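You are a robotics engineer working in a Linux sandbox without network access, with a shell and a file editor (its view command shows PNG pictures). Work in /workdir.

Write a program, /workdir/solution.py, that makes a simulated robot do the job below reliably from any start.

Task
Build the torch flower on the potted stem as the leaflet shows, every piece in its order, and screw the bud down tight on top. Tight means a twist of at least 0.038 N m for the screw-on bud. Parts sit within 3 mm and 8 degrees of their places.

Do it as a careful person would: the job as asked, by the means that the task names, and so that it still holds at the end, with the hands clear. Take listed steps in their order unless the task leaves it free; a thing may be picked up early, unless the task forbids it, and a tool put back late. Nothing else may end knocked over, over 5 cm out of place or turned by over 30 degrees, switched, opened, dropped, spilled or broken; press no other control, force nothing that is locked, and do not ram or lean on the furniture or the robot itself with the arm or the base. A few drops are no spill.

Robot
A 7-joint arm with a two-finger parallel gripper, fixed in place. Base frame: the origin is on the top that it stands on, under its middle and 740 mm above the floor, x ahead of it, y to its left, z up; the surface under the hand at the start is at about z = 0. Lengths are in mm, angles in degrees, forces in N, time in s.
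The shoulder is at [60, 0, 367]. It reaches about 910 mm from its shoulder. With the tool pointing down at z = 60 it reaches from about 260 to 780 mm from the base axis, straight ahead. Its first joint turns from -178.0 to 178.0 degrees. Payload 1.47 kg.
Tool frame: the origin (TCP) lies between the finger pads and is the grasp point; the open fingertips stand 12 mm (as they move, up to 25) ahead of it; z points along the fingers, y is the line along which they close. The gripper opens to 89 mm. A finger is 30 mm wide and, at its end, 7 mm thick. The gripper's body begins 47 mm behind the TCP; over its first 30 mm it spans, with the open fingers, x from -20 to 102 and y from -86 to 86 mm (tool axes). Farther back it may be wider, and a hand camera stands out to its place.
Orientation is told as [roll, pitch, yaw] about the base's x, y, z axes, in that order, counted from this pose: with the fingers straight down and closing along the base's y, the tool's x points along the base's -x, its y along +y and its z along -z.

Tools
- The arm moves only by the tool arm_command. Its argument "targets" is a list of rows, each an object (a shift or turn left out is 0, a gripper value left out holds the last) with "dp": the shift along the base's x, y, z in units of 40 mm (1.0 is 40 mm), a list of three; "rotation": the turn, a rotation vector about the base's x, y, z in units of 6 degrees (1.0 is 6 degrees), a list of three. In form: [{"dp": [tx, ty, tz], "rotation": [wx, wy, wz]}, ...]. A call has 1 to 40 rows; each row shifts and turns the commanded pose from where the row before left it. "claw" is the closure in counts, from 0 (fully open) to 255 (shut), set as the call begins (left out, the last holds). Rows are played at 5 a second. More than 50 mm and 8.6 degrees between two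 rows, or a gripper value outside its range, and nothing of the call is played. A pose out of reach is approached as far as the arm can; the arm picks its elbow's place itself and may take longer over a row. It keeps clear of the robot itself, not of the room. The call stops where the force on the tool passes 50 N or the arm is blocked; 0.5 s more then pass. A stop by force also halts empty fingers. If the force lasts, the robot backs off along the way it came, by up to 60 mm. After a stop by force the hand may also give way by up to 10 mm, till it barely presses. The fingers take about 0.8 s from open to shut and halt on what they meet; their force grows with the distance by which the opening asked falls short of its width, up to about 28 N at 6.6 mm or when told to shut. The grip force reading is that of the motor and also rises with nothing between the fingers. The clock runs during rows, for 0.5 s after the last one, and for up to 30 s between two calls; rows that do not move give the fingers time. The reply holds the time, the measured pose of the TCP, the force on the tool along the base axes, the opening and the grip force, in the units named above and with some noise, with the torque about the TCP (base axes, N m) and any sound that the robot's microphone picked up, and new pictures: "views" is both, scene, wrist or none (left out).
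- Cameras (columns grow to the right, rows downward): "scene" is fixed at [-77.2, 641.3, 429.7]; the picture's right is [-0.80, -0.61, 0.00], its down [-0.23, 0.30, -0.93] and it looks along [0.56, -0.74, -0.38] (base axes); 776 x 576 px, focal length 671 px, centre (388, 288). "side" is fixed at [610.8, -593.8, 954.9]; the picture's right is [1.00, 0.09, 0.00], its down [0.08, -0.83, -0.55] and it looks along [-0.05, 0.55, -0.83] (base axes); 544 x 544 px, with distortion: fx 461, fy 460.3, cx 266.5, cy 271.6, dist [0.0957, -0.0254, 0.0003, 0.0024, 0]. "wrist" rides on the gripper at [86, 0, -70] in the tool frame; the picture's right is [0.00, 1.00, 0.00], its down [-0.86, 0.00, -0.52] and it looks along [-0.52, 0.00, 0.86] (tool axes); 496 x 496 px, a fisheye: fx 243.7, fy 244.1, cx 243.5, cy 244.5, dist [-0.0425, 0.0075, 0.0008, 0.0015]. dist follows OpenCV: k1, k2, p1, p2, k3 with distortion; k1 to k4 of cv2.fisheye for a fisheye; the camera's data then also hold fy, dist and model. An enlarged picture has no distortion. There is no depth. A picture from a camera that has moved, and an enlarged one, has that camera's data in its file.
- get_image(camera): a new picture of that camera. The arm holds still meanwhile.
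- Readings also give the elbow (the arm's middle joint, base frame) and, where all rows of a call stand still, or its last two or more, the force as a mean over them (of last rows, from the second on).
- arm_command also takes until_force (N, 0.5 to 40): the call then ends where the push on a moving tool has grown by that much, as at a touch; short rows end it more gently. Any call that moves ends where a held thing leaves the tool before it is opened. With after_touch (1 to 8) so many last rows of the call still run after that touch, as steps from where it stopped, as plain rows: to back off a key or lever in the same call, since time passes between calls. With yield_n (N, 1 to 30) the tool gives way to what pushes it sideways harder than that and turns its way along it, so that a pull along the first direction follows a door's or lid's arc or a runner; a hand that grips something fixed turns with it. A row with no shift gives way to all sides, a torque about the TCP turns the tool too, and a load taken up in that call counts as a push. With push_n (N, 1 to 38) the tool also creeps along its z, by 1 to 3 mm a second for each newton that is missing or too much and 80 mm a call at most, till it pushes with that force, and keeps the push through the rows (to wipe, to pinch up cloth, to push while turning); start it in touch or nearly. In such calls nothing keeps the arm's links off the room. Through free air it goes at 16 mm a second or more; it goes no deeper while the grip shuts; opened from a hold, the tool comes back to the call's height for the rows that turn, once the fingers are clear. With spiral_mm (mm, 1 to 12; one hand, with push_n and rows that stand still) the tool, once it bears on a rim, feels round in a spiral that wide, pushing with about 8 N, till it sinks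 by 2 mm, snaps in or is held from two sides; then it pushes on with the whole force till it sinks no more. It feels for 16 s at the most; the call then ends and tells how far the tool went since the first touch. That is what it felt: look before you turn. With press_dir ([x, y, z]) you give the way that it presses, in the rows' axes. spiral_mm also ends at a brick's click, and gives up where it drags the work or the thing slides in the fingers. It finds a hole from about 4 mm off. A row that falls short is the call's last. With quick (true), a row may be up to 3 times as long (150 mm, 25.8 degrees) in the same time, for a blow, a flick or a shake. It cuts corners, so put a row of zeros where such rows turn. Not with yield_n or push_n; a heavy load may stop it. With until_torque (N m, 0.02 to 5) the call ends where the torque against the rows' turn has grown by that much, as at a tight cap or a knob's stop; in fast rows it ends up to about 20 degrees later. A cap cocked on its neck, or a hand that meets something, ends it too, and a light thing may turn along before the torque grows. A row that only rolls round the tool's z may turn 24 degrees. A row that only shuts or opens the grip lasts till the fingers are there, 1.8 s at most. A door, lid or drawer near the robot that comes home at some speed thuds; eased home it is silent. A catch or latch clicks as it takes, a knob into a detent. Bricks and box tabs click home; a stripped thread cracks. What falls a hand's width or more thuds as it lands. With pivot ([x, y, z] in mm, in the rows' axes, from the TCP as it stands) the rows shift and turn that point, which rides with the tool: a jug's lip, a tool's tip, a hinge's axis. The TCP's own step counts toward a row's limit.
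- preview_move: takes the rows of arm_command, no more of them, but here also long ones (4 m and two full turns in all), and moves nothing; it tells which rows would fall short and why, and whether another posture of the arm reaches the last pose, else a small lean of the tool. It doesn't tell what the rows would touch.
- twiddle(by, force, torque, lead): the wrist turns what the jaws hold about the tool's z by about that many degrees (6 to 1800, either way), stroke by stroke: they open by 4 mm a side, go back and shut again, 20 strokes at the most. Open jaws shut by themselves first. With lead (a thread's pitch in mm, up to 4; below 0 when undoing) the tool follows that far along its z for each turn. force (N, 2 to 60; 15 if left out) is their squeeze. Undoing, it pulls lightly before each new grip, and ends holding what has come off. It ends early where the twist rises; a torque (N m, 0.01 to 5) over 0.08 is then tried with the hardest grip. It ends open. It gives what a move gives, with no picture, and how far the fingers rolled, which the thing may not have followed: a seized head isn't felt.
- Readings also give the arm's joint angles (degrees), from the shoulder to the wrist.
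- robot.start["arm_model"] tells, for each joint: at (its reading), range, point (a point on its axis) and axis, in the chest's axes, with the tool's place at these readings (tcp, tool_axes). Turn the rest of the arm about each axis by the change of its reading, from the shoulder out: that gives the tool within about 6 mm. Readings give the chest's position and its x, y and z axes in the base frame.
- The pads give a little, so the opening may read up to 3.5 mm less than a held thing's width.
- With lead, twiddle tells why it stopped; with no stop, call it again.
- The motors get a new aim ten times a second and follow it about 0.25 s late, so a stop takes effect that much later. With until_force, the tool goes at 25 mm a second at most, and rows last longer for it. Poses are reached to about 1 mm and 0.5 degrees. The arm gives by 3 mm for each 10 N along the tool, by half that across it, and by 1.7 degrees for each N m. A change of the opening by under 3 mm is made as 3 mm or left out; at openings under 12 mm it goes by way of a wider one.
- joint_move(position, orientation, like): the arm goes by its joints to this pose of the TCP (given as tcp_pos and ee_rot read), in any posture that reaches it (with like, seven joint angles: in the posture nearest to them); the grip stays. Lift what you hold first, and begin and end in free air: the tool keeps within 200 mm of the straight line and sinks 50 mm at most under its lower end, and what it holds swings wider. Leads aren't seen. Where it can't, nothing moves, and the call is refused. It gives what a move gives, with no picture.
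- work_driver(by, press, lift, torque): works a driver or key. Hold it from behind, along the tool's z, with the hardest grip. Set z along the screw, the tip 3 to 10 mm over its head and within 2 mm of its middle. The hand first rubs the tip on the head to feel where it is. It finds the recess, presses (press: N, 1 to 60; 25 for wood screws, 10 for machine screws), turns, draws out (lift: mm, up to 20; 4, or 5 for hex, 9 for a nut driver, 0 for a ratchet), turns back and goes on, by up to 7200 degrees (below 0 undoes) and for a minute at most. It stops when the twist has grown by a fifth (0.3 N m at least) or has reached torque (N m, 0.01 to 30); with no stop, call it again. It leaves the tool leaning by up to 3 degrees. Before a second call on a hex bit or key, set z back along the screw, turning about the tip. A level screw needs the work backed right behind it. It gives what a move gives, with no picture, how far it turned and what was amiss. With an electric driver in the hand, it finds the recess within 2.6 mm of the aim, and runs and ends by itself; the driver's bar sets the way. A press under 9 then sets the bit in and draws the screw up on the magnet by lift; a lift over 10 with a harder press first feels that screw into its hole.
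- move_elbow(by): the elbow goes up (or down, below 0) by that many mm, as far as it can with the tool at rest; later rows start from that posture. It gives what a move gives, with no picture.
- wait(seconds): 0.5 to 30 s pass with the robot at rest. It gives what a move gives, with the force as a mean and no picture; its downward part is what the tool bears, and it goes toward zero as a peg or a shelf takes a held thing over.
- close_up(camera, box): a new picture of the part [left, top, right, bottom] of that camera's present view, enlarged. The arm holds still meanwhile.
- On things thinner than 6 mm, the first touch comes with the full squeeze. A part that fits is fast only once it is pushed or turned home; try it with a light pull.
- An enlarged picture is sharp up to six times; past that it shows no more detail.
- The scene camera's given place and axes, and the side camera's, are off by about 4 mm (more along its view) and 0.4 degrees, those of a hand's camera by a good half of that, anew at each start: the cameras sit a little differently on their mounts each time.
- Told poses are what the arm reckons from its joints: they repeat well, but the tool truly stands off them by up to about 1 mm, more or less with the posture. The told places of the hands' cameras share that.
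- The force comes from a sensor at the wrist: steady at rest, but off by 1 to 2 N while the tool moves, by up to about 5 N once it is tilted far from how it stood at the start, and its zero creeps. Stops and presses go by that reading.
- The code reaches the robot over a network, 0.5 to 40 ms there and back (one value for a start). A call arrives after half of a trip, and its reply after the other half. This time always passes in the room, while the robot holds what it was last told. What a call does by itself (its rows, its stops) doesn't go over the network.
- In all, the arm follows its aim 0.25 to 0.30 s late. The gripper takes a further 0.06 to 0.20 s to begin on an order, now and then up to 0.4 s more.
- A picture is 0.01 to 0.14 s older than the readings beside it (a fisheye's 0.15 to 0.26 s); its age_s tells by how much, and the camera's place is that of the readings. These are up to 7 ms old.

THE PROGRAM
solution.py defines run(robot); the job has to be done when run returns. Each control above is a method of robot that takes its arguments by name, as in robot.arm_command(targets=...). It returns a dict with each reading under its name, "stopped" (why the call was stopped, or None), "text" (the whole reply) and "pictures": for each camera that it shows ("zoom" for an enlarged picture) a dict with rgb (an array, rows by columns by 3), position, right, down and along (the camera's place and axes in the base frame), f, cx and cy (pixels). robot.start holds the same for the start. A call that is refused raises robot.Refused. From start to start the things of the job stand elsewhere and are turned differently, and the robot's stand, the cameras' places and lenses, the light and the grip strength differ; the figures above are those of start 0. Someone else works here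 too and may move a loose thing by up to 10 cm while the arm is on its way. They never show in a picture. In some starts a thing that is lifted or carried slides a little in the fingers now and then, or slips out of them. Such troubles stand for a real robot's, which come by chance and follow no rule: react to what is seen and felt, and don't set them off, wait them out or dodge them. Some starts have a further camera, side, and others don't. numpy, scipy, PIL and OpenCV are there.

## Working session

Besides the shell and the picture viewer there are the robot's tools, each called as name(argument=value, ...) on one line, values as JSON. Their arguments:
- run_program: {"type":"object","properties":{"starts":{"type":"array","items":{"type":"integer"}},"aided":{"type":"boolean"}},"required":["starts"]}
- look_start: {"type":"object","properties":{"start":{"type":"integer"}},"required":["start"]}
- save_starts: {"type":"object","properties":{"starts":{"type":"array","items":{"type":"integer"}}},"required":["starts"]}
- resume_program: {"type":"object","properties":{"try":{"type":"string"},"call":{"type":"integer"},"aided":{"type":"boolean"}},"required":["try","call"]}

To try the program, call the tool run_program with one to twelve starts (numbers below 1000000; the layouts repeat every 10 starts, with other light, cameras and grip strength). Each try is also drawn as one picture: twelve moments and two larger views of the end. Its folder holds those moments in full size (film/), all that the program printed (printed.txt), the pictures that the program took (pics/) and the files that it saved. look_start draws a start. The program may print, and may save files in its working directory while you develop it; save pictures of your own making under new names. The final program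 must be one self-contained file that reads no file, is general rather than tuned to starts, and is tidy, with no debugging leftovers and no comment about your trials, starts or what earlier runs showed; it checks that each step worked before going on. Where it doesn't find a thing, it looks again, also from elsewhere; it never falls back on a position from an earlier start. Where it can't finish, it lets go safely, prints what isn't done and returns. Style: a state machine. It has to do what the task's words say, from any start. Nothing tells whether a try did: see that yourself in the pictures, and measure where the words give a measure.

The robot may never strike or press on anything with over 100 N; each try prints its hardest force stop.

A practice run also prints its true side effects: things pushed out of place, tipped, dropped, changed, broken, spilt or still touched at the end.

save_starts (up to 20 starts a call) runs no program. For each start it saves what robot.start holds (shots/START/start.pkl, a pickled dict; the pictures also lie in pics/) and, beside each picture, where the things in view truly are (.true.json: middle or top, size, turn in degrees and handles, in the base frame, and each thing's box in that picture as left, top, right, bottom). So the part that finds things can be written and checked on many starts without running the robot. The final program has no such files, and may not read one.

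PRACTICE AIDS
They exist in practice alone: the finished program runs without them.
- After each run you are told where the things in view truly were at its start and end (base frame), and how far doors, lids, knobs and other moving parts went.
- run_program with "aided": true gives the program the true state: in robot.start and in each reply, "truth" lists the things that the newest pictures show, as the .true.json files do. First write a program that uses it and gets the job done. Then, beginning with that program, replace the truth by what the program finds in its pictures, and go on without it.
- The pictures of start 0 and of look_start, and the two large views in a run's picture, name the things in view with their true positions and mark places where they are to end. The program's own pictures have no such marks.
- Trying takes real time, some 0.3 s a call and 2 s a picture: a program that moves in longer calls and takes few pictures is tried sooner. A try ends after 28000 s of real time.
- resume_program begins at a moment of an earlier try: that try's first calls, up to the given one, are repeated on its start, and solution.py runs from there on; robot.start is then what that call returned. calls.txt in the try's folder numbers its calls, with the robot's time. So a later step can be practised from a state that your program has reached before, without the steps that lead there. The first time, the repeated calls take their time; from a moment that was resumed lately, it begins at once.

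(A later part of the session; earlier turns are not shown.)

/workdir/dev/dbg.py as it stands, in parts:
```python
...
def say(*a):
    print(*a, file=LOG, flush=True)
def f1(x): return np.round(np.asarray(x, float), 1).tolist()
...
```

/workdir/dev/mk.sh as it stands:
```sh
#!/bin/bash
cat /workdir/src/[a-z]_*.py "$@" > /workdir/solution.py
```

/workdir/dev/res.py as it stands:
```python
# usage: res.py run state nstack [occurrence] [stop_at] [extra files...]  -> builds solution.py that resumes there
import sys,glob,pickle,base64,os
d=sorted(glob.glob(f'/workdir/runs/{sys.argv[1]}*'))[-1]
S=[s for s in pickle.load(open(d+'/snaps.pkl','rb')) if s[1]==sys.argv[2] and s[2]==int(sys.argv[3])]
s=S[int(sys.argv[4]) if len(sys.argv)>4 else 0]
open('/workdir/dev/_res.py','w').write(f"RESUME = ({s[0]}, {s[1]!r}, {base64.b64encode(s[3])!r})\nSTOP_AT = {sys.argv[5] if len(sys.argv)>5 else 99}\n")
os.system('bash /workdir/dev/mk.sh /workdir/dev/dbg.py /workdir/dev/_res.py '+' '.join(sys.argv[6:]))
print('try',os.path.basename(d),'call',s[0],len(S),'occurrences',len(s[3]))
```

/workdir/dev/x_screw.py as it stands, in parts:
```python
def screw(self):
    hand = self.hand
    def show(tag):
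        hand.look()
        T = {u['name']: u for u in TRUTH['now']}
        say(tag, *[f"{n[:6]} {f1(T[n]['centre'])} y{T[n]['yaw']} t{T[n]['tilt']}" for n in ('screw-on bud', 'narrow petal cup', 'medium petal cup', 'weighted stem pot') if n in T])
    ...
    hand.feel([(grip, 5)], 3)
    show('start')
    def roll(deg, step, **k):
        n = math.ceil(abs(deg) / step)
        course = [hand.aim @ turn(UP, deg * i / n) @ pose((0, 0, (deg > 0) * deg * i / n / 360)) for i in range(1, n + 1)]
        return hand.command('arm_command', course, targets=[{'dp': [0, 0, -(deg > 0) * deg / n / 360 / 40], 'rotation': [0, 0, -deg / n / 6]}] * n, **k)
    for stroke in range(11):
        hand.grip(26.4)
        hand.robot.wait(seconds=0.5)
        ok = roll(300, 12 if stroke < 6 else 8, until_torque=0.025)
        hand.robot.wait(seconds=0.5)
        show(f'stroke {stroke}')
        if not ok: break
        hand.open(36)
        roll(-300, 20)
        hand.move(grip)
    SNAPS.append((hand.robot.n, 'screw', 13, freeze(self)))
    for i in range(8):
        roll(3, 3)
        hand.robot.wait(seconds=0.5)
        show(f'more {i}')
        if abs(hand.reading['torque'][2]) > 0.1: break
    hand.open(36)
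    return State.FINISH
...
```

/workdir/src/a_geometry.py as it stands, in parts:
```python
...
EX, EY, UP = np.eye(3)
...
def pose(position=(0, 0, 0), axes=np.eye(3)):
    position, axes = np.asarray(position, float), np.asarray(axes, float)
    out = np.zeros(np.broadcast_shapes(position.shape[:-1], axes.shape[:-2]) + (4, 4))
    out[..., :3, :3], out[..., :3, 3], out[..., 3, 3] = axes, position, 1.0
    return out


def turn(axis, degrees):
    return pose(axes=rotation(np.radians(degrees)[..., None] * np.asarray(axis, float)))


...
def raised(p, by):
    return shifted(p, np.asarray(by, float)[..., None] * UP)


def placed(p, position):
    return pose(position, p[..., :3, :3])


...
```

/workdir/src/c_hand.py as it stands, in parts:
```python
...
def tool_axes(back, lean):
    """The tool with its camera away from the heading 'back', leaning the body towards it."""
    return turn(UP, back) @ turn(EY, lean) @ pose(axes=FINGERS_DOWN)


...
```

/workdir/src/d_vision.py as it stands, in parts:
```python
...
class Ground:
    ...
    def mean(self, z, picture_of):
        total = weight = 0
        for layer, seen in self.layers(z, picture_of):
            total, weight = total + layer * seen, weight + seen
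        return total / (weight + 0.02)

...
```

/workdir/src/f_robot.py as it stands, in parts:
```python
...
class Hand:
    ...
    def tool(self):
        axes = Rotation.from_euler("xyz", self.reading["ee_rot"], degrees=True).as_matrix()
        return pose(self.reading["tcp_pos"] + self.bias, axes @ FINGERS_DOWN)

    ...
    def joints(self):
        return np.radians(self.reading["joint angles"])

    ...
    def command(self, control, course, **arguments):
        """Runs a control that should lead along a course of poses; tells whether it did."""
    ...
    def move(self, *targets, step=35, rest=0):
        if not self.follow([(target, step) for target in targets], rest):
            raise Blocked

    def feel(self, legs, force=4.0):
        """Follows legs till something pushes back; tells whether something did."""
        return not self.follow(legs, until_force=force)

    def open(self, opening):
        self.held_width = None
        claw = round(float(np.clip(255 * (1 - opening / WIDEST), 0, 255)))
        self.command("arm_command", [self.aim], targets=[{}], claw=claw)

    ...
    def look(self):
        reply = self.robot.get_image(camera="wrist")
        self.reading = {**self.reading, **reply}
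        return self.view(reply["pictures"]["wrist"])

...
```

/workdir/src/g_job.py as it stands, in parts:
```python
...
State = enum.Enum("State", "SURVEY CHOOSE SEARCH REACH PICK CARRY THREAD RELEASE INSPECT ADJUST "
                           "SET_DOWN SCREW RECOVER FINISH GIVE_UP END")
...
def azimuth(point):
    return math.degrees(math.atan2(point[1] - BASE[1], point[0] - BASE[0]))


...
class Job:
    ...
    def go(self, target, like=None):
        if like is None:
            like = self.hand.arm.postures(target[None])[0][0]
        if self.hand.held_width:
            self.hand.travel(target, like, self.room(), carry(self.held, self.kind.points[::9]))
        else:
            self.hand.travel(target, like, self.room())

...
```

```bash
cd /workdir; python dev/lg.py 017_start43 . ZZZ j | cut -c1-235 | head -60
```

```text
   c625 831s arm_c {1,claw: 152} [311.1,-334.4,325.5] F [1.0,-0.5,-0.6] T 0.0 w 35.5 [-62,-20,9,142,2,43,7]
   c626 834s joint {[275.3,-382.8,323.0]} [274.9,-383.1,323.2] F [1.0,-0.3,-0.4] T 0.03 w 35.5 [-55,-5,-6,124,0,62,-150]
   c627 836s arm_c {3} [274.9,-383.1,323.3] F [1.1,-0.2,-0.5] T 0.03 w 35.5 [-55,-5,-6,124,0,62,-150]
   c628 838s arm_c {10,uf3} [275.3,-382.8,273.0] F [1.1,-0.6,-1.1] T 0.04 w 35.5 [-55,-2,-6,128,0,54,-150]
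start screw- [275.0,-383.0,260.0] y100.0 t0 narrow [274.0,-383.0,227.0] y146.0 t0 medium [275.0,-383.0,212.0] y-75.0 t0 weight [275.0,-383.0,118.0] y-162.0 t0
   c630 840s arm_c {1,claw: 255} [275.2,-382.9,273.6] F [1.7,-0.1,-0.6] T 0.02 w 23.5 [-55,-2,-6,128,0,54,-150]
   c631 840s wait {seconds: 0.5} [275.2,-382.9,273.6] F [1.8,-0.2,-0.7] T 0.02 w 23.5 [-55,-2,-6,128,0,54,-150]
   c632 848s arm_c {25,until_torque: 0.025} [274.8,-383.0,272.7] F [0.5,-0.4,-0.8] T 0.03 w 23.5 [-54,-2,-6,129,0,53,150]
   c633 849s wait {seconds: 0.5} [274.9,-383.0,272.7] F [0.5,-0.7,-0.9] T 0.03 w 23.5 [-54,-2,-6,129,0,53,150]
stroke 0 screw- [275.0,-383.0,259.0] y163.0 t0 narrow [274.0,-383.0,227.0] y146.0 t0 medium [275.0,-383.0,212.0] y-75.0 t0 weight [275.0,-383.0,118.0] y-162.0 t0
   c635 850s arm_c {1,claw: 152} [275.1,-382.8,272.6] F [1.1,-0.5,-0.9] T 0.03 w 36.0 [-54,-2,-6,129,0,53,150]
   c636 854s arm_c {15} [275.1,-383.1,273.8] F [0.9,-0.3,-0.9] T 0.03 w 36.0 [-44,-2,-16,129,-1,54,-150]
   c637 854s arm_c {1} [275.1,-382.9,273.6] F [0.9,-0.3,-1.0] T 0.03 w 36.0 [-44,-2,-16,129,-1,54,-149]
   c638 855s arm_c {1,claw: 255} [275.1,-383.0,273.6] F [1.2,-0.4,-0.8] T 0.04 w 23.3 [-44,-2,-16,129,-1,53,-149]
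   c639 856s wait {seconds: 0.5} [275.1,-383.0,273.6] F [1.1,-0.5,-0.9] T 0.03 w 23.3 [-44,-2,-16,129,-1,53,-149]
   c640 864s arm_c {25,until_torque: 0.025} [275.0,-382.3,273.2] F [1.3,-0.7,-0.8] T 0.03 w 23.3 [-46,-2,-14,129,0,53,150]
   c641 865s wait {seconds: 0.5} [275.1,-382.5,273.2] F [1.1,-0.9,-0.6] T 0.03 w 23.3 [-46,-2,-14,129,0,53,150]
stroke 1 screw- [275.0,-382.0,258.0] y-137.0 t0 narrow [274.0,-382.0,227.0] y144.0 t0 medium [275.0,-382.0,212.0] y-77.0 t0 weight [275.0,-383.0,119.0] y-164.0 t0
   c643 867s arm_c {1,claw: 152} [275.5,-382.7,273.7] F [1.0,-0.6,-1.0] T 0.03 w 36.0 [-46,-2,-14,129,0,54,150]
   c644 871s arm_c {15} [275.2,-382.4,274.4] F [1.7,-0.6,-0.9] T 0.03 w 36.0 [-38,-2,-23,129,-1,54,-149]
   c645 872s arm_c {1} [275.1,-382.3,274.3] F [1.3,-0.9,-1.0] T 0.03 w 36.0 [-38,-2,-23,129,-1,54,-149]
   c646 873s arm_c {1,claw: 255} [275.0,-382.3,274.3] F [0.7,-0.7,-1.0] T 0.02 w 23.3 [-38,-2,-23,129,-1,54,-149]
   c647 874s wait {seconds: 0.5} [275.0,-382.3,274.3] F [0.6,-0.7,-1.1] T 0.02 w 23.3 [-38,-2,-23,129,-1,54,-149]
   c648 881s arm_c {25,until_torque: 0.025} [274.9,-383.1,273.7] F [0.5,0.2,-1.2] T 0.02 w 23.3 [-40,-2,-20,128,-1,54,34] ! row 16: the torque grew by the amount asked
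   c649 882s wait {seconds: 0.5} [274.7,-383.0,273.6] F [0.4,-0.1,-1.2] T 0.02 w 23.3 [-40,-2,-20,129,-1,54,34]
stroke 2 screw- [275.0,-382.0,258.0] y40.0 t0 narrow [274.0,-382.0,227.0] y145.0 t0 medium [274.0,-382.0,212.0] y-76.0 t0 weight [275.0,-382.0,118.0] y-163.0 t0
   c651 883s arm_c {1} [274.7,-383.0,273.6] F [0.3,0.1,-0.7] T 0.03 w 23.3 [-40,-2,-20,129,-1,54,37]
   c652 884s wait {seconds: 0.5} [274.7,-382.9,273.6] F [0.2,0.1,-0.8] T 0.03 w 23.3 [-40,-2,-20,129,-1,54,37]
more 0 screw- [275.0,-382.0,258.0] y37.0 t0 narrow [274.0,-382.0,227.0] y145.0 t0 medium [274.0,-382.0,212.0] y-76.0 t0 weight [275.0,-382.0,118.0] y-163.0 t0
   c654 884s arm_c {1} [274.6,-382.9,273.6] F [0.6,-0.3,-0.9] T 0.05 w 23.3 [-40,-2,-20,129,-1,54,40]
   c655 886s wait {seconds: 0.5} [274.6,-382.9,273.6] F [0.6,-0.3,-0.9] T 0.03 w 23.3 [-40,-2,-20,129,-1,54,40]
more 1 screw- [275.0,-382.0,258.0] y34.0 t0 narrow [274.0,-382.0,227.0] y145.0 t0 medium [274.0,-382.0,212.0] y-76.0 t0 weight [275.0,-382.0,118.0] y-163.0 t0
   c657 886s arm_c {1} [274.6,-382.9,273.6] F [0.7,-0.3,-0.5] T 0.04 w 23.3 [-40,-2,-20,129,-1,54,43]
   c658 887s wait {seconds: 0.5} [274.6,-382.9,273.6] F [0.5,-0.3,-0.4] T 0.04 w 23.3 [-40,-2,-20,129,-1,54,43]
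more 2 screw- [275.0,-382.0,258.0] y31.0 t0 narrow [274.0,-382.0,227.0] y145.0 t0 medium [274.0,-382.0,212.0] y-76.0 t0 weight [275.0,-382.0,118.0] y-163.0 t0
   c660 888s arm_c {1} [274.5,-382.9,273.6] F [0.8,-0.2,-0.8] T 0.03 w 23.3 [-40,-2,-20,129,-1,54,45]
   c661 889s wait {seconds: 0.5} [274.5,-382.9,273.6] F [0.8,-0.1,-0.8] T 0.03 w 23.3 [-40,-2,-20,129,-1,54,45]
more 3 screw- [275.0,-382.0,258.0] y29.0 t0 narrow [274.0,-382.0,227.0] y145.0 t0 medium [274.0,-382.0,212.0] y-76.0 t0 weight [275.0,-382.0,118.0] y-163.0 t0
   c663 890s arm_c {1} [274.5,-382.9,273.6] F [0.6,-0.3,-0.9] T 0.04 w 23.3 [-40,-2,-20,129,-1,54,49]
   c664 891s wait {seconds: 0.5} [274.5,-382.9,273.6] F [0.5,-0.4,-1.0] T 0.03 w 23.3 [-40,-2,-20,129,-1,54,49]
more 4 screw- [275.0,-382.0,258.0] y25.0 t0 narrow [274.0,-382.0,227.0] y145.0 t0 medium [274.0,-382.0,212.0] y-76.0 t0 weight [275.0,-382.0,118.0] y-163.0 t0
   c666 892s arm_c {1} [274.5,-382.9,273.6] F [0.9,-0.3,-0.5] T 0.05 w 23.3 [-40,-2,-20,129,-1,54,52]
   c667 893s wait {seconds: 0.5} [274.5,-382.9,273.6] F [0.7,-0.3,-0.7] T 0.04 w 23.3 [-40,-2,-20,129,-1,54,52]
more 5 screw- [275.0,-382.0,258.0] y22.0 t0 narrow [274.0,-382.0,227.0] y145.0 t0 medium [274.0,-382.0,212.0] y-76.0 t0 weight [275.0,-382.0,118.0] y-163.0 t0
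   c669 894s arm_c {1} [274.4,-382.9,273.6] F [0.9,-0.5,-0.7] T 0.04 w 23.3 [-41,-2,-20,129,-1,54,55]
   c670 895s wait {seconds: 0.5} [274.4,-382.9,273.6] F [0.9,-0.4,-0.5] T 0.02 w 23.3 [-40,-2,-20,129,-1,54,55]
more 6 screw- [275.0,-382.0,258.0] y19.0 t0 narrow [274.0,-382.0,227.0] y145.0 t0 medium [274.0,-382.0,212.0] y-76.0 t0 weight [275.0,-382.0,118.0] y-163.0 t0
   c672 896s arm_c {1} [274.4,-382.9,273.6] F [1.0,-0.6,-0.6] T 0.04 w 23.3 [-41,-2,-20,128,-1,54,58]
   c673 896s wait {seconds: 0.5} [274.4,-382.9,273.6] F [1.1,-0.4,-0.6] T 0.03 w 23.3 [-41,-2,-20,128,-1,54,58]
more 7 screw- [275.0,-382.0,258.0] y16.0 t0 narrow [274.0,-382.0,227.0] y145.0 t0 medium [274.0,-382.0,212.0] y-76.0 t0 weight [275.0,-382.0,118.0] y-163.0 t0
   c675 898s arm_c {1,claw: 152} [274.4,-382.9,273.5] F [1.1,-0.5,-0.7] T 0.03 w 36.0 [-41,-2,-20,128,-1,54,58] |FINISH
   c676 898s arm_c {1} [275.4,-383.2,288.5] F [1.2,-0.6,-0.6] T 0.03 w 36.0 [-40,-3,-20,127,-2,56,58]
   c677 900s arm_c {1,claw: 0} [275.3,-383.1,288.3] F [1.1,-0.4,-0.9] T 0.03 w 88.8 [-40,-3,-20,127,-2,56,58]
STACK [(ribbon bow,0.0),(leaf pair,-0.2),(leaf pair,2.2),(calyx,-1.2),(large whorl,0.1),(medium whorl,0.1),(small whorl,-0.4),(wide petal cup,-0.3),(medium petal cup,-1.2),(narrow petal cup,
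```

```bash
cd /workdir; cat > dev/yaws.py <<'EOF'
import pickle,glob,sys,numpy as np
d=pickle.load(open(sorted(glob.glob(f'/workdir/runs/{sys.argv[1]}*'))[-1]+'/log.pkl','rb'))
last=None
for i,v in enumerate(d['views']):
    T=[u for u in v['truth'] or [] if 'board' not in u['name'] and np.hypot(*(np.array(u['centre'][:2])-d['pot'][:2,3]))<10]
    if not T: continue
    T.sort(key=lambda u:u['centre'][2]*('pot' not in u['name']))
    s=' '.join(f"{u['name'][:4]}{u['centre'][2]:.0f}:{u['yaw']:.0f}" for u in T if 'sleeve' not in u['name'] and 'moss' not in u['name'])
    if s!=last and (len(sys.argv)<3 or v['state'] in sys.argv[2:]): print(i,v['state'][:4],s)
    last=s
EOF
python dev/yaws.py 017_start43; python dev/yaws.py 016_start43 inspect | tail -22
```

```text
0 scre weig118:-162 ribb57:119 leaf71:-60 leaf101:48 caly128:-95 larg142:42 medi157:-31 smal176:55 wide196:-157 medi212:-75 narr227:146 scre260:100
1 scre weig118:-162 ribb57:119 leaf71:-60 leaf101:48 caly128:-95 larg142:42 medi157:-31 smal176:54 wide196:-157 medi212:-75 narr227:146 scre259:163
2 scre weig119:-164 ribb57:118 leaf71:-62 leaf101:46 caly128:-97 larg142:40 medi157:-33 smal176:53 wide196:-159 medi212:-77 narr227:144 scre258:-137
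3 scre weig118:-163 ribb57:119 leaf71:-61 leaf101:47 caly128:-96 larg142:41 medi157:-32 smal176:54 wide196:-158 medi212:-76 narr227:145 scre258:40
4 scre weig118:-163 ribb57:119 leaf71:-61 leaf101:47 caly128:-96 larg142:41 medi157:-32 smal176:54 wide196:-158 medi212:-76 narr227:145 scre258:37
5 scre weig118:-163 ribb57:119 leaf71:-61 leaf101:47 caly128:-96 larg142:41 medi157:-32 smal176:54 wide196:-158 medi212:-76 narr227:145 scre258:34
6 scre weig118:-163 ribb57:119 leaf71:-61 leaf101:47 caly128:-96 larg142:41 medi157:-32 smal176:54 wide196:-158 medi212:-76 narr227:145 scre258:31
7 scre weig118:-163 ribb57:119 leaf71:-61 leaf101:47 caly128:-96 larg142:41 medi157:-32 smal176:54 wide196:-158 medi212:-76 narr227:145 scre258:29
8 scre weig118:-163 ribb57:119 leaf71:-61 leaf101:47 caly128:-96 larg142:41 medi157:-32 smal176:54 wide196:-158 medi212:-76 narr227:145 scre258:25
9 scre weig118:-163 ribb57:119 leaf71:-61 leaf101:47 caly128:-96 larg142:41 medi157:-32 smal176:54 wide196:-158 medi212:-76 narr227:145 scre258:22
10 scre weig118:-163 ribb57:119 leaf71:-61 leaf101:47 caly128:-96 larg142:41 medi157:-32 smal176:54 wide196:-158 medi212:-76 narr227:145 scre258:19
11 scre weig118:-163 ribb57:119 leaf71:-61 leaf101:47 caly128:-96 larg142:41 medi157:-32 smal176:54 wide196:-158 medi212:-76 narr227:145 scre258:16
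104 insp weig118:-162 ribb57:120
110 insp weig118:-162 ribb57:120 leaf71:-60
123 insp weig118:-162 ribb57:120 leaf71:-60 leaf101:33
142 insp weig118:-162 ribb57:120 leaf71:-60 leaf101:33 caly129:-98
148 insp weig118:-162 ribb57:120 leaf71:-60 leaf101:33 caly129:-98 larg142:46
154 insp weig118:-162 ribb57:120 leaf71:-60 leaf101:32 caly128:-98 larg142:46 medi157:-31
160 insp weig118:-162 ribb57:120 leaf71:-60 leaf101:32 caly128:-98 larg142:46 medi157:-31 smal176:55
166 insp weig118:-162 ribb57:120 leaf71:-60 leaf101:32 caly128:-98 larg142:46 medi157:-31 smal176:55 wide196:-158
172 insp weig118:-162 ribb57:120 leaf71:-60 leaf101:32 caly128:-98 larg142:46 medi157:-31 smal176:55 wide196:-158 medi212:-75
178 insp weig118:-162 ribb57:120 leaf71:-60 leaf101:32 caly128:-98 larg142:46 medi157:-31 smal176:55 wide196:-158 medi212:-75 narr227:140
182 insp weig118:-162 ribb57:120 leaf71:-60 leaf101:33 caly128:-97 larg142:46 medi157:-31 smal176:56 wide196:-157 medi212:-74 narr227:145
188 insp weig118:-162 ribb57:120 leaf71:-60 leaf101:33 caly128:-97 larg142:46 medi157:-31 smal176:56 wide196:-157 medi212:-74 narr227:145 scre260:102
```

```bash
cd /workdir; python - <<'EOF'
s=open('dev/x_screw.py').read()
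s=s.replace("ok = roll(300, 12 if stroke < 6 else 8, until_torque=0.025)","ok = roll(300, 20 if stroke < 6 else 8, until_torque=0.045)")
s=s.replace("        hand.robot.wait(seconds=0.5)\n        ok =","        torque('before')\n        ok =").replace("        hand.robot.wait(seconds=0.5)\n        show(f'stroke","        torque('after')\n        show(f'stroke").replace("        hand.robot.wait(seconds=0.5)\n        show(f'more","        t = torque('more')\n        show(f'more")
s=s.replace("if abs(hand.reading['torque'][2]) > 0.1: break","if abs(t - zero[0]) > 0.07: break")
s=s.replace("    def show(tag):","""    zero = [0]
    def torque(tag):
        r = [hand.robot.r.wait(seconds=0.5) for _ in range(5)]; hand.robot.n += 5
        t = np.mean([x['torque'][2] for x in r]); say(tag, [x['torque'][2] for x in r], round(t, 3), r[-1]['force'], r[-1]['text'][-60:] if 'heard' in r[-1]['text'] else '')
        if tag == 'before': zero[0] = t
        return t
    def show(tag):""")
open('dev/x_screw.py','w').write(s)
EOF
python dev/res.py 016_start43 screw 13 0 99 dev/x_screw.py
```

```text
try 016_start43 call 624 1 occurrences 39950
```

resume_program(try="016_start43", call=624, aided=true)

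```text
start 43: the program ran to its end; ended at 926 s after 93 calls; force stops 0; side effects: none; picture: runs/018_start43/film.png
truly, at the start (base frame, mm): weighted stem pot middle [276.0, -383.0, 118.0], turned -162.0 degrees; moss disc middle [226.0, -90.0, 23.0], turned -78.0 degrees; ribbon bow middle [259.0, -240.0, 24.0], turned 154.0 degrees; leaf pair middle [452.0, 20.0, 25.0], turned 51.0 degrees; stem sleeve middle [484.0, -233.0, 8.0], turned 33.0 degrees; leaf pair middle [414.0, -122.0, 26.0], turned 50.0 degrees; stem sleeve middle [347.0, -248.0, 26.0], turned 31.0 degrees; calyx middle [311.0, -157.0, 24.0], turned -78.0 degrees; large whorl middle [418.0, -726.0, 26.0], turned -90.0 degrees; medium whorl middle [423.0, -585.0, 26.0], turned -90.0 degrees; small whorl middle [263.0, -758.0, 29.0], turned -81.0 degrees; wide petal cup middle [320.0, -576.0, 35.0], turned 56.0 degrees; medium petal cup middle [241.0, -582.0, 35.0], turned -87.0 degrees; narrow petal cup middle [129.0, -694.0, 17.0], turned -135.0 degrees; screw-on bud middle [309.0, 23.0, 12.0], turned 123.0 degrees; greenery board middle [336.0, -129.0, 13.0], turned -78.0 degrees
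truly, at the end (base frame, mm): weighted stem pot middle [275.0, -383.0, 118.0], turned -162.0 degrees; moss disc middle [276.0, -383.0, 46.0], turned 139.0 degrees; ribbon bow middle [274.0, -384.0, 57.0], turned 119.0 degrees; leaf pair middle [275.0, -383.0, 71.0], turned -60.0 degrees; stem sleeve middle [276.0, -383.0, 114.0], turned -72.0 degrees; leaf pair middle [275.0, -383.0, 101.0], turned 48.0 degrees; stem sleeve middle [275.0, -383.0, 85.0], turned -134.0 degrees; calyx middle [275.0, -385.0, 128.0], turned -95.0 degrees; large whorl middle [277.0, -381.0, 142.0], turned 42.0 degrees; medium whorl middle [277.0, -384.0, 157.0], turned -31.0 degrees; small whorl middle [275.0, -383.0, 176.0], turned 55.0 degrees; wide petal cup middle [275.0, -383.0, 196.0], turned -157.0 degrees; medium petal cup middle [275.0, -383.0, 212.0], turned -75.0 degrees; narrow petal cup middle [274.0, -382.0, 227.0], turned 146.0 degrees; screw-on bud middle [275.0, -383.0, 258.0], turned -34.0 degrees; greenery board middle [336.0, -129.0, 13.0], turned -78.0 degrees
13:finish
```

```bash
cd /workdir; python dev/lg.py 018_start43 . ZZZ | sed 's/ narrow.*weight/ pot/' | cut -c1-160 | head -70; python dev/yaws.py 018_start43 | tail -12
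```

```text
start screw- [275.0,-383.0,260.0] y100.0 t0 pot [275.0,-383.0,118.0] y-162.0 t0
before [0.02,0.02,0.03,0.03,0.02] 0.024 [0.6,-0.9,-0.7]
after [0.04,0.03,0.02,0.02,0.03] 0.028 [0.7,-1.4,-1.0]
stroke 0 screw- [275.0,-383.0,259.0] y161.0 t0 pot [275.0,-383.0,118.0] y-162.0 t0
before [0.02,0.02,0.02,0.02,0.02] 0.02 [1.1,-0.5,-0.7]
   c652 870s arm_c {15,until_torque: 0.045} [275.2,-383.0,272.4] F [1.2,-1.4,0.2] T 0.02 w 23.5 ! row 11: the torque grew by the amount asked
after [0.03,0.03,0.03,0.03,0.03] 0.03 [1.1,-1.4,-0.6]
stroke 1 screw- [275.0,-382.0,259.0] y-10.0 t0 pot [275.0,-383.0,119.0] y-162.0 t0
more [0.03,0.03,0.03,0.03,0.03] 0.03 [1.1,-1.2,-0.8]
more 0 screw- [275.0,-382.0,259.0] y-13.0 t0 pot [275.0,-383.0,118.0] y-162.0 t0
more [0.04,0.03,0.04,0.04,0.04] 0.038 [1.1,-1.2,-0.7]
more 1 screw- [275.0,-382.0,259.0] y-16.0 t0 pot [275.0,-383.0,118.0] y-162.0 t0
more [0.02,0.03,0.02,0.02,0.02] 0.022 [1.2,-1.0,-0.5]
more 2 screw- [275.0,-383.0,259.0] y-19.0 t0 pot [275.0,-383.0,118.0] y-162.0 t0
more [0.03,0.03,0.03,0.03,0.03] 0.03 [1.0,-1.0,-0.7]
more 3 screw- [275.0,-383.0,258.0] y-22.0 t0 pot [275.0,-383.0,118.0] y-162.0 t0
more [0.02,0.02,0.02,0.03,0.02] 0.022 [1.0,-1.2,-1.1]
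more 4 screw- [275.0,-382.0,259.0] y-25.0 t0 pot [275.0,-383.0,118.0] y-162.0 t0
more [0.02,0.02,0.02,0.02,0.03] 0.022 [1.0,-1.1,-0.6]
more 5 screw- [275.0,-382.0,259.0] y-28.0 t0 pot [275.0,-383.0,118.0] y-162.0 t0
more [0.03,0.03,0.03,0.02,0.03] 0.028 [1.1,-1.2,-0.7]
more 6 screw- [275.0,-382.0,258.0] y-31.0 t0 pot [275.0,-383.0,118.0] y-162.0 t0
more [0.04,0.04,0.03,0.03,0.03] 0.034 [0.9,-1.2,-0.6]
more 7 screw- [275.0,-383.0,258.0] y-34.0 t0 pot [275.0,-383.0,118.0] y-162.0 t0 |FINISH
STACK [(ribbon bow,0.0),(leaf pair,-0.2),(leaf pair,2.2),(calyx,-1.2),(large whorl,0.1),(medium whorl,0.1),(small whorl,-0.4),(wide petal cup,-0.3),(medium peta
0 scre weig118:-162 ribb57:119 leaf71:-60 leaf101:48 caly128:-95 larg142:42 medi157:-31 smal176:55 wide196:-157 medi212:-75 narr227:146 scre260:100
1 scre weig118:-162 ribb57:119 leaf71:-60 leaf101:48 caly128:-95 larg142:42 medi157:-31 smal176:55 wide196:-157 medi212:-75 narr227:146 scre259:161
2 scre weig119:-162 ribb57:119 leaf71:-60 leaf101:48 caly128:-95 larg142:42 medi157:-31 smal176:55 wide196:-157 medi212:-75 narr227:146 scre259:-10
3 scre weig118:-162 ribb57:119 leaf71:-60 leaf101:48 caly128:-95 larg142:42 medi157:-31 smal176:55 wide196:-157 medi212:-75 narr227:146 scre259:-13
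4 scre weig118:-162 ribb57:119 leaf71:-60 leaf101:48 caly128:-95 larg142:42 medi157:-31 smal176:55 wide196:-157 medi212:-75 narr227:146 scre259:-16
5 scre weig118:-162 ribb57:119 leaf71:-60 leaf101:48 caly128:-95 larg142:42 medi157:-31 smal176:55 wide196:-157 medi212:-75 narr227:146 scre259:-19
6 scre weig118:-162 ribb57:119 leaf71:-60 leaf101:48 caly128:-95 larg142:42 medi157:-31 smal176:55 wide196:-157 medi212:-75 narr227:146 scre258:-22
7 scre weig118:-162 ribb57:119 leaf71:-60 leaf101:48 caly128:-95 larg142:42 medi157:-31 smal176:55 wide196:-157 medi212:-75 narr227:146 scre259:-25
8 scre weig118:-162 ribb57:119 leaf71:-60 leaf101:48 caly128:-95 larg142:42 medi157:-31 smal176:55 wide196:-157 medi212:-75 narr227:146 scre259:-28
9 scre weig118:-162 ribb57:119 leaf71:-60 leaf101:48 caly128:-95 larg142:42 medi157:-31 smal176:55 wide196:-157 medi212:-75 narr227:146 scre258:-31
10 scre weig118:-162 ribb57:119 leaf71:-60 leaf101:48 caly128:-95 larg142:42 medi157:-31 smal176:55 wide196:-157 medi212:-75 narr227:146 scre258:-34
```

```bash
cd /workdir; cat > dev/x_screw.py <<'EOF'
def screw(self):
    hand = self.hand
    def torque(tag):
        r = [hand.robot.r.wait(seconds=0.5) for _ in range(4)]; hand.robot.n += 4
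        t = np.mean([x['torque'][2] for x in r]); say(tag, [x['torque'][2] for x in r], round(t, 3), r[-1]['force'], r[-1]['tcp_pos'])
        return t
    def show(tag):
        hand.look()
        T = {u['name']: u for u in TRUTH['now']}
        say('    ', tag, *[f"{n[:6]} {f1(T[n]['centre'])} y{T[n]['yaw']}" for n in ('screw-on bud', 'narrow petal cup', 'weighted stem pot') if n in T])
    grip = placed(tool_axes(azimuth(self.pot[:3, 3]) - 30, 0), self.pot[:3, 3] + 272.5 * UP)
    hand.open(36)
    self.go(raised(grip, 50))
    hand.feel([(grip, 5)], 3)
    zero = torque('zero')
    def roll(deg, step, **k):
        n = math.ceil(abs(deg) / step)
        course = [hand.aim @ turn(UP, deg * i / n) for i in range(1, n + 1)]
        r = hand.command('arm_command', course, targets=[{'rotation': [0, 0, -deg / n / 6]}] * n, **k)
        if 'push_n' in k: hand.aim = placed(hand.aim, np.r_[hand.aim[:2, 3], hand.tool[2, 3]])
        return r
    tight = False
    for stroke in range(11):
        hand.grip(26.4)
        while True:
            left = 150 - np.degrees(hand.joints[6])
            if left < 10: break
            ok = roll(left, 12, until_torque=0.045, push_n=5)
            t = torque('after') - zero
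            show(f'stroke {stroke}')
            if abs(t) > 0.03: tight = True; break
        if tight: break
        hand.open(36)
        roll(-150 - np.degrees(hand.joints[6]), 20)
        hand.move(grip)
    for i in range(8):
        roll(3, 3, push_n=5)
        t = torque('more') - zero
        show(f'more {i}')
        if abs(t) > 0.08: break
    hand.open(36)
    torque('open')
    return State.FINISH
Job.screw = screw
EOF
python dev/res.py 016_start43 screw 13 0 99 dev/x_screw.py
```

```text
try 016_start43 call 624 1 occurrences 39950
```

resume_program(try="016_start43", call=624, aided=true)

```text
start 43: the program ran to its end; ended at 1067 s after 188 calls; force stops 0; side effects: none; picture: runs/019_start43/film.png
truly, at the start (base frame, mm): weighted stem pot middle [276.0, -383.0, 118.0], turned -162.0 degrees; moss disc middle [226.0, -90.0, 23.0], turned -78.0 degrees; ribbon bow middle [259.0, -240.0, 24.0], turned 154.0 degrees; leaf pair middle [452.0, 20.0, 25.0], turned 51.0 degrees; stem sleeve middle [484.0, -233.0, 8.0], turned 33.0 degrees; leaf pair middle [414.0, -122.0, 26.0], turned 50.0 degrees; stem sleeve middle [347.0, -248.0, 26.0], turned 31.0 degrees; calyx middle [311.0, -157.0, 24.0], turned -78.0 degrees; large whorl middle [418.0, -726.0, 26.0], turned -90.0 degrees; medium whorl middle [423.0, -585.0, 26.0], turned -90.0 degrees; small whorl middle [263.0, -758.0, 29.0], turned -81.0 degrees; wide petal cup middle [320.0, -576.0, 35.0], turned 56.0 degrees; medium petal cup middle [241.0, -582.0, 35.0], turned -87.0 degrees; narrow petal cup middle [129.0, -694.0, 17.0], turned -135.0 degrees; screw-on bud middle [309.0, 23.0, 12.0], turned 123.0 degrees; greenery board middle [336.0, -129.0, 13.0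], turned -78.0 degrees
truly, at the end (base frame, mm): weighted stem pot middle [276.0, -386.0, 118.0], turned 162.0 degrees; moss disc middle [277.0, -387.0, 46.0], turned 103.0 degrees; ribbon bow middle [274.0, -387.0, 57.0], turned 91.0 degrees; leaf pair middle [276.0, -386.0, 71.0], turned -89.0 degrees; stem sleeve middle [276.0, -386.0, 114.0], turned -46.0 degrees; leaf pair middle [276.0, -386.0, 101.0], turned 44.0 degrees; stem sleeve middle [277.0, -387.0, 85.0], turned -137.0 degrees; large whorl middle [276.0, -383.0, 142.0], turned 89.0 degrees; medium whorl middle [277.0, -384.0, 157.0], turned 60.0 degrees; small whorl middle [276.0, -387.0, 176.0], turned -133.0 degrees; wide petal cup middle [276.0, -387.0, 196.0], turned 97.0 degrees; medium petal cup middle [276.0, -386.0, 212.0], turned -111.0 degrees; narrow petal cup middle [277.0, -387.0, 227.0], turned -54.0 degrees; screw-on bud middle [276.0, -386.0, 254.0], turned 65.0 degrees; greenery board middle [336.0, -129.0, 13.0], turned -78.0 degrees; whorl board middle [335.0, -655.0, 13.0], turned -90.0 degrees
13:finish
```

```bash
cd /workdir; python dev/lg.py 019_start43 . ZZZ | cut -c1-170 | head -70; python dev/yaws.py 019_start43 | tail -3
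```

```text
zero [0.03,0.03,0.03,0.03] 0.03 [1.4,-0.7,-0.7] [275.7,-383.0,273.2]
after [0.03,0.04,0.04,0.03] 0.035 [-0.5,0.0,4.0] [276.0,-383.6,272.2]
     stroke 0 screw- [276.0,-383.0,259.0] y162.0 narrow [275.0,-383.0,227.0] y146.0 weight [276.0,-383.0,119.0] y-162.0
   c644 870s arm_c {25,until_torque: 0.045,push_n: 5} [274.7,-383.3,268.8] F [1.2,-0.4,-0.4] T 0.03 w 23.3 ! row 25: the torque grew by the amount asked
after [0.03,0.03,0.04,0.03] 0.032 [0.8,-0.8,-0.5] [274.7,-383.2,268.8]
     stroke 1 screw- [275.0,-383.0,258.0] y-131.0 narrow [276.0,-383.0,227.0] y90.0 weight [275.0,-383.0,118.0] y-162.0
after [0.04,0.05,0.04,0.04] 0.042 [0.6,1.5,5.9] [275.3,-383.9,272.0]
     stroke 2 screw- [276.0,-384.0,257.0] y-72.0 narrow [276.0,-383.0,227.0] y90.0 weight [276.0,-384.0,118.0] y-162.0
after [0.03,0.03,0.03,0.03] 0.03 [1.3,0.3,3.8] [275.3,-383.9,268.3]
     stroke 3 screw- [276.0,-384.0,256.0] y-13.0 narrow [277.0,-383.0,227.0] y16.0 weight [276.0,-384.0,118.0] y-163.0
after [0.03,0.02,0.02,0.02] 0.023 [1.3,1.0,5.0] [274.9,-384.1,269.7]
     stroke 4 screw- [276.0,-384.0,256.0] y47.0 narrow [276.0,-386.0,227.0] y-84.0 weight [276.0,-384.0,118.0] y-163.0
after [0.04,0.03,0.04,0.04] 0.038 [-0.2,1.1,6.5] [275.1,-383.9,268.2]
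     stroke 5 screw- [276.0,-384.0,255.0] y107.0 narrow [277.0,-385.0,227.0] y-10.0 weight [276.0,-384.0,118.0] y-163.0
after [0.04,0.04,0.02,0.04] 0.035 [1.7,0.4,6.4] [275.3,-384.4,268.6]
     stroke 6 screw- [275.0,-384.0,254.0] y168.0 narrow [276.0,-384.0,227.0] y67.0 weight [276.0,-384.0,118.0] y-163.0
   c704 975s arm_c {25,until_torque: 0.045,push_n: 5} [275.8,-383.6,269.6] F [1.4,-1.1,0.2] T -0.02 w 23.5 ! row 7: the torque grew by the amount asked
after [-0.01,-0.01,0.0,0.02] 0.0 [1.5,-0.9,-0.9] [275.8,-383.6,269.6]
     stroke 7 screw- [275.0,-384.0,254.0] y112.0 narrow [275.0,-384.0,227.0] y-23.0 weight [275.0,-384.0,118.0] y-160.0
   c710 980s arm_c {21,until_torque: 0.045,push_n: 5} [276.1,-383.5,269.6] F [1.5,-0.6,0.1] T 0.0 w 23.5 ! row 2: the torque grew by the amount asked
after [0.04,0.04,0.03,0.03] 0.035 [1.5,0.0,-0.4] [276.1,-383.6,269.6]
     stroke 7 screw- [275.0,-384.0,254.0] y110.0 narrow [276.0,-384.0,227.0] y-25.0 weight [275.0,-384.0,118.0] y-161.0
   c716 985s arm_c {21,until_torque: 0.045,push_n: 5} [276.2,-383.8,269.5] F [1.6,-0.4,-0.3] T -0.01 w 23.5 ! row 2: the torque grew by the amount asked
after [0.03,0.03,0.04,0.04] 0.035 [1.0,-0.2,-0.5] [276.2,-383.8,269.5]
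     stroke 7 screw- [275.0,-384.0,254.0] y106.0 narrow [276.0,-385.0,227.0] y-26.0 weight [275.0,-384.0,118.0] y-163.0
   c722 990s arm_c {20,until_torque: 0.045,push_n: 5} [276.2,-383.9,269.5] F [1.4,-0.3,-0.2] T 0.02 w 23.5 ! row 2: the torque grew by the amount asked
after [0.02,0.05,0.09,0.08] 0.06 [1.1,0.0,-0.5] [276.3,-383.9,269.4]
     stroke 7 screw- [275.0,-384.0,254.0] y104.0 narrow [276.0,-385.0,227.0] y-28.0 weight [275.0,-384.0,118.0] y-165.0
   c728 995s arm_c {20,until_torque: 0.045,push_n: 5} [276.5,-384.3,269.4] F [2.0,0.7,0.1] T 0.0 w 23.5 ! row 2: the torque grew by the amount asked
after [0.03,0.02,0.02,0.03] 0.025 [1.7,0.5,-0.9] [276.7,-384.1,269.3]
     stroke 7 screw- [276.0,-384.0,254.0] y96.0 narrow [276.0,-385.0,227.0] y-33.0 weight [276.0,-384.0,118.0] y-170.0
   c734 1000s arm_c {19,until_torque: 0.045,push_n: 5} [276.6,-385.0,269.2] F [1.3,0.5,0.3] T 0.0 w 23.5 ! row 3: the torque grew by the amount asked
after [0.01,0.03,0.04,0.03] 0.028 [0.8,0.2,-0.5] [276.7,-384.9,269.1]
     stroke 7 screw- [276.0,-385.0,254.0] y90.0 narrow [276.0,-385.0,227.0] y-42.0 weight [276.0,-385.0,118.0] y176.0
   c740 1005s arm_c {19,until_torque: 0.045,push_n: 5} [276.6,-385.0,269.1] F [1.3,-0.8,-0.5] T -0.01 w 24.0 ! row 2: the torque grew by the amount asked
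after [0.0,0.0,0.01,0.01] 0.005 [1.1,-0.8,-0.5] [276.6,-385.0,269.1]
     stroke 7 screw- [276.0,-385.0,254.0] y89.0 narrow [276.0,-385.0,227.0] y-45.0 weight [276.0,-385.0,118.0] y177.0
   c746 1010s arm_c {19,until_torque: 0.045,push_n: 5} [277.0,-384.8,269.1] F [2.0,0.0,0.0] T 0.06 w 24.0 ! row 2: the torque grew by the amount asked
after [0.04,0.03,0.03,0.03] 0.032 [2.2,0.0,-0.2] [276.6,-385.0,269.2]
     stroke 7 screw- [276.0,-385.0,254.0] y87.0 narrow [276.0,-385.0,227.0] y-45.0 weight [276.0,-385.0,118.0] y175.0
   c752 1015s arm_c {19,until_torque: 0.045,push_n: 5} [276.2,-385.5,269.1] F [1.2,-1.0,-0.1] T -0.01 w 24.0 ! row 2: the torque grew by the amount asked
after [0.02,0.02,0.03,0.04] 0.028 [1.1,-0.8,-0.3] [276.4,-385.6,269.1]
     stroke 7 screw- [275.0,-386.0,254.0] y84.0 narrow [276.0,-386.0,226.0] y-47.0 weight [275.0,-386.0,118.0] y173.0
   c758 1020s arm_c {18,until_torque: 0.045,push_n: 5} [276.6,-385.7,269.1] F [1.5,-0.5,0.0] T -0.01 w 24.0 ! row 2: the torque grew by the amount asked
after [0.01,0.03,0.03,0.03] 0.025 [1.6,-0.3,-0.4] [276.5,-385.7,269.1]
     stroke 7 screw- [275.0,-386.0,254.0] y82.0 narrow [275.0,-386.0,227.0] y-43.0 weight [275.0,-386.0,118.0] y172.0
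   c764 1025s arm_c {18,until_torque: 0.045,push_n: 5} [276.4,-385.6,269.1] F [1.3,0.6,0.3] T 0.0 w 24.0 ! row 2: the torque grew by the amount asked
after [0.02,0.02,0.02,0.02] 0.02 [0.9,0.5,-0.1] [276.5,-385.7,269.1]
     stroke 7 screw- [275.0,-386.0,254.0] y81.0 narrow [275.0,-386.0,227.0] y-44.0 weight [275.0,-385.0,118.0] y171.0
   c770 1030s arm_c {18,until_torque: 0.045,push_n: 5} [276.7,-385.7,269.1] F [1.4,-0.3,-0.5] T -0.01 w 24.0 ! row 2: the torque grew by the amount asked
after [0.0,-0.02,-0.02,-0.03] -0.018 [1.4,-0.5,-0.4] [276.7,-385.7,269.1]
     stroke 7 screw- [275.0,-385.0,254.0] y80.0 narrow [276.0,-386.0,227.0] y-45.0 weight [275.0,-386.0,118.0] y171.0
more [0.05,0.04,0.03,0.04] 0.04 [0.5,1.1,3.4] [276.9,-385.7,269.2]
     more 0 screw- [276.0,-386.0,254.0] y77.0 narrow [276.0,-386.0,227.0] y-46.0 weight [276.0,-386.0,118.0] y171.0
more [0.04,0.04,0.04,0.04] 0.04 [0.2,1.3,5.4] [277.2,-386.0,269.3]
     more 1 screw- [276.0,-386.0,254.0] y74.0 narrow [276.0,-386.0,227.0] y-46.0 weight [276.0,-386.0,118.0] y171.0
more [0.09,0.08,0.07,0.07] 0.078 [1.3,-0.8,4.1] [277.4,-386.7,269.0]
     more 2 screw- [276.0,-386.0,254.0] y71.0 narrow [277.0,-387.0,227.0] y-48.0 weight [276.0,-386.0,118.0] y168.0
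more [0.15,0.12,0.08,0.07] 0.105 [1.6,1.0,4.9] [277.4,-386.2,269.0]
     more 3 screw- [276.0,-386.0,254.0] y68.0 narrow [277.0,-386.0,227.0] y-51.0 weight [276.0,-386.0,118.0] y165.0
more [0.2,0.18,0.16,0.14] 0.17 [1.6,0.1,4.9] [277.3,-386.7,269.0]
     more 4 screw- [276.0,-386.0,254.0] y65.0 narrow [276.0,-387.0,227.0] y-54.0 weight [276.0,-386.0,118.0] y162.0
open [0.02,0.02,0.02,0.02] 0.02 [1.4,-0.3,-0.7] [277.3,-386.7,269.0] |FINISH
STACK [(ribbon bow,0.0),(leaf pair,-0.2),(leaf pair,2.2),(calyx,-1.2),(large whorl,0.1),(medium whorl,0.1),(small whorl,-0.4),(wide petal cup,-0.3),(medium petal cup,-1.2
21 scre weig118:168 ribb57:97 leaf71:-83 leaf101:49 caly128:-41 larg142:94 medi157:65 smal176:-127 wide196:102 medi212:-106 narr227:-48 scre254:71
22 scre weig118:165 ribb57:94 leaf71:-86 leaf101:46 caly128:-44 larg142:91 medi157:62 smal176:-130 wide196:99 medi212:-109 narr227:-51 scre254:68
23 scre weig118:162 ribb57:91 leaf71:-89 leaf101:44 caly128:-46 larg142:89 medi157:60 smal176:-133 wide196:97 medi212:-111 narr227:-54 scre254:65
```

```bash
cd /workdir; cat > dev/x_screw.py <<'EOF'
def screw(self):
    hand = self.hand
    def torque(tag, n=3):
        r = [hand.robot.r.wait(seconds=0.5) for _ in range(n)]; hand.robot.n += n
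        t = np.mean([x['torque'][2] for x in r]); hand.look()
        T = {u['name']: u for u in TRUTH['now']}; b, c, p = (T[n] for n in ('screw-on bud', 'narrow petal cup', 'weighted stem pot'))
        say(tag, [x['torque'][2] for x in r], r[-1]['force'], r[-1]['tcp_pos'], 'bud', b['centre'][2], b['yaw'], 'pot', p['yaw'], 'rel', (b['yaw'] - p['yaw']) % 360, 'cup', (c['yaw'] - p['yaw']) % 360)
        return t
    grip = placed(tool_axes(azimuth(self.pot[:3, 3]) - 30, 0), self.pot[:3, 3] + 276 * UP)
    hand.open(36)
    self.go(raised(grip, 50))
    hand.feel([(grip, 5)], 3)
    zero = torque('zero')
    def roll(deg, step, **k):
        n = math.ceil(abs(deg) / step)
        course = [hand.aim @ turn(UP, deg * i / n) @ pose((0, 0, (deg > 0) * deg * i / n / 360)) for i in range(1, n + 1)]
        return hand.command('arm_command', course, targets=[{'dp': [0, 0, -(deg > 0) * deg / n / 360 / 40], 'rotation': [0, 0, -deg / n / 6]}] * n, **k)
    for stroke in range(7):
        hand.grip(26.4)
        hand.move(raised(hand.aim, -1.0))
        roll(300, 15)
        torque('after')
        hand.open(36)
        roll(-300, 20)
        hand.move(grip)
    hand.grip(26.4)
    hand.move(raised(hand.aim, -1.5))
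    torque('pressed')
    for i in range(30):
        roll(4, 2)
        if torque('more') - zero > 0.1: break
    hand.open(36)
    torque('open')
    torque('open')
    return State.FINISH
Job.screw = screw
EOF
python dev/res.py 016_start43 screw 13 0 99 dev/x_screw.py
```

```text
try 016_start43 call 624 1 occurrences 39950
```

resume_program(try="016_start43", call=624, aided=true)

```text
start 43: the program ran to its end; ended at 1330 s after 357 calls; force stops 0; side effects: none; picture: runs/020_start43/film.png
truly, at the start (base frame, mm): weighted stem pot middle [276.0, -383.0, 118.0], turned -162.0 degrees; moss disc middle [226.0, -90.0, 23.0], turned -78.0 degrees; ribbon bow middle [259.0, -240.0, 24.0], turned 154.0 degrees; leaf pair middle [452.0, 20.0, 25.0], turned 51.0 degrees; stem sleeve middle [484.0, -233.0, 8.0], turned 33.0 degrees; leaf pair middle [414.0, -122.0, 26.0], turned 50.0 degrees; stem sleeve middle [347.0, -248.0, 26.0], turned 31.0 degrees; calyx middle [311.0, -157.0, 24.0], turned -78.0 degrees; large whorl middle [418.0, -726.0, 26.0], turned -90.0 degrees; medium whorl middle [423.0, -585.0, 26.0], turned -90.0 degrees; small whorl middle [263.0, -758.0, 29.0], turned -81.0 degrees; wide petal cup middle [320.0, -576.0, 35.0], turned 56.0 degrees; medium petal cup middle [241.0, -582.0, 35.0], turned -87.0 degrees; narrow petal cup middle [129.0, -694.0, 17.0], turned -135.0 degrees; screw-on bud middle [309.0, 23.0, 12.0], turned 123.0 degrees; greenery board middle [336.0, -129.0, 13.0], turned -78.0 degrees
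truly, at the end (base frame, mm): weighted stem pot middle [275.0, -383.0, 118.0], turned -30.0 degrees; moss disc middle [275.0, -382.0, 46.0], turned -90.0 degrees; ribbon bow middle [278.0, -382.0, 57.0], turned -90.0 degrees; leaf pair middle [276.0, -382.0, 71.0], turned 91.0 degrees; stem sleeve middle [275.0, -383.0, 114.0], turned 105.0 degrees; leaf pair middle [276.0, -383.0, 101.0], turned -135.0 degrees; stem sleeve middle [275.0, -382.0, 85.0], turned 40.0 degrees; large whorl middle [274.0, -384.0, 142.0], turned -138.0 degrees; medium whorl middle [274.0, -381.0, 157.0], turned 150.0 degrees; small whorl middle [276.0, -383.0, 176.0], turned -124.0 degrees; wide petal cup middle [276.0, -383.0, 196.0], turned 23.0 degrees; medium petal cup middle [276.0, -383.0, 212.0], turned 99.0 degrees; narrow petal cup middle [276.0, -383.0, 227.0], turned -66.0 degrees; screw-on bud middle [275.0, -383.0, 254.0], turned -128.0 degrees; greenery board middle [336.0, -129.0, 13.0], turned -78.0 degrees; whorl board middle [335.0, -655.0, 13.0], turned -90.0 degrees
13:recover release inspect recover release inspect recover release inspect finish
```

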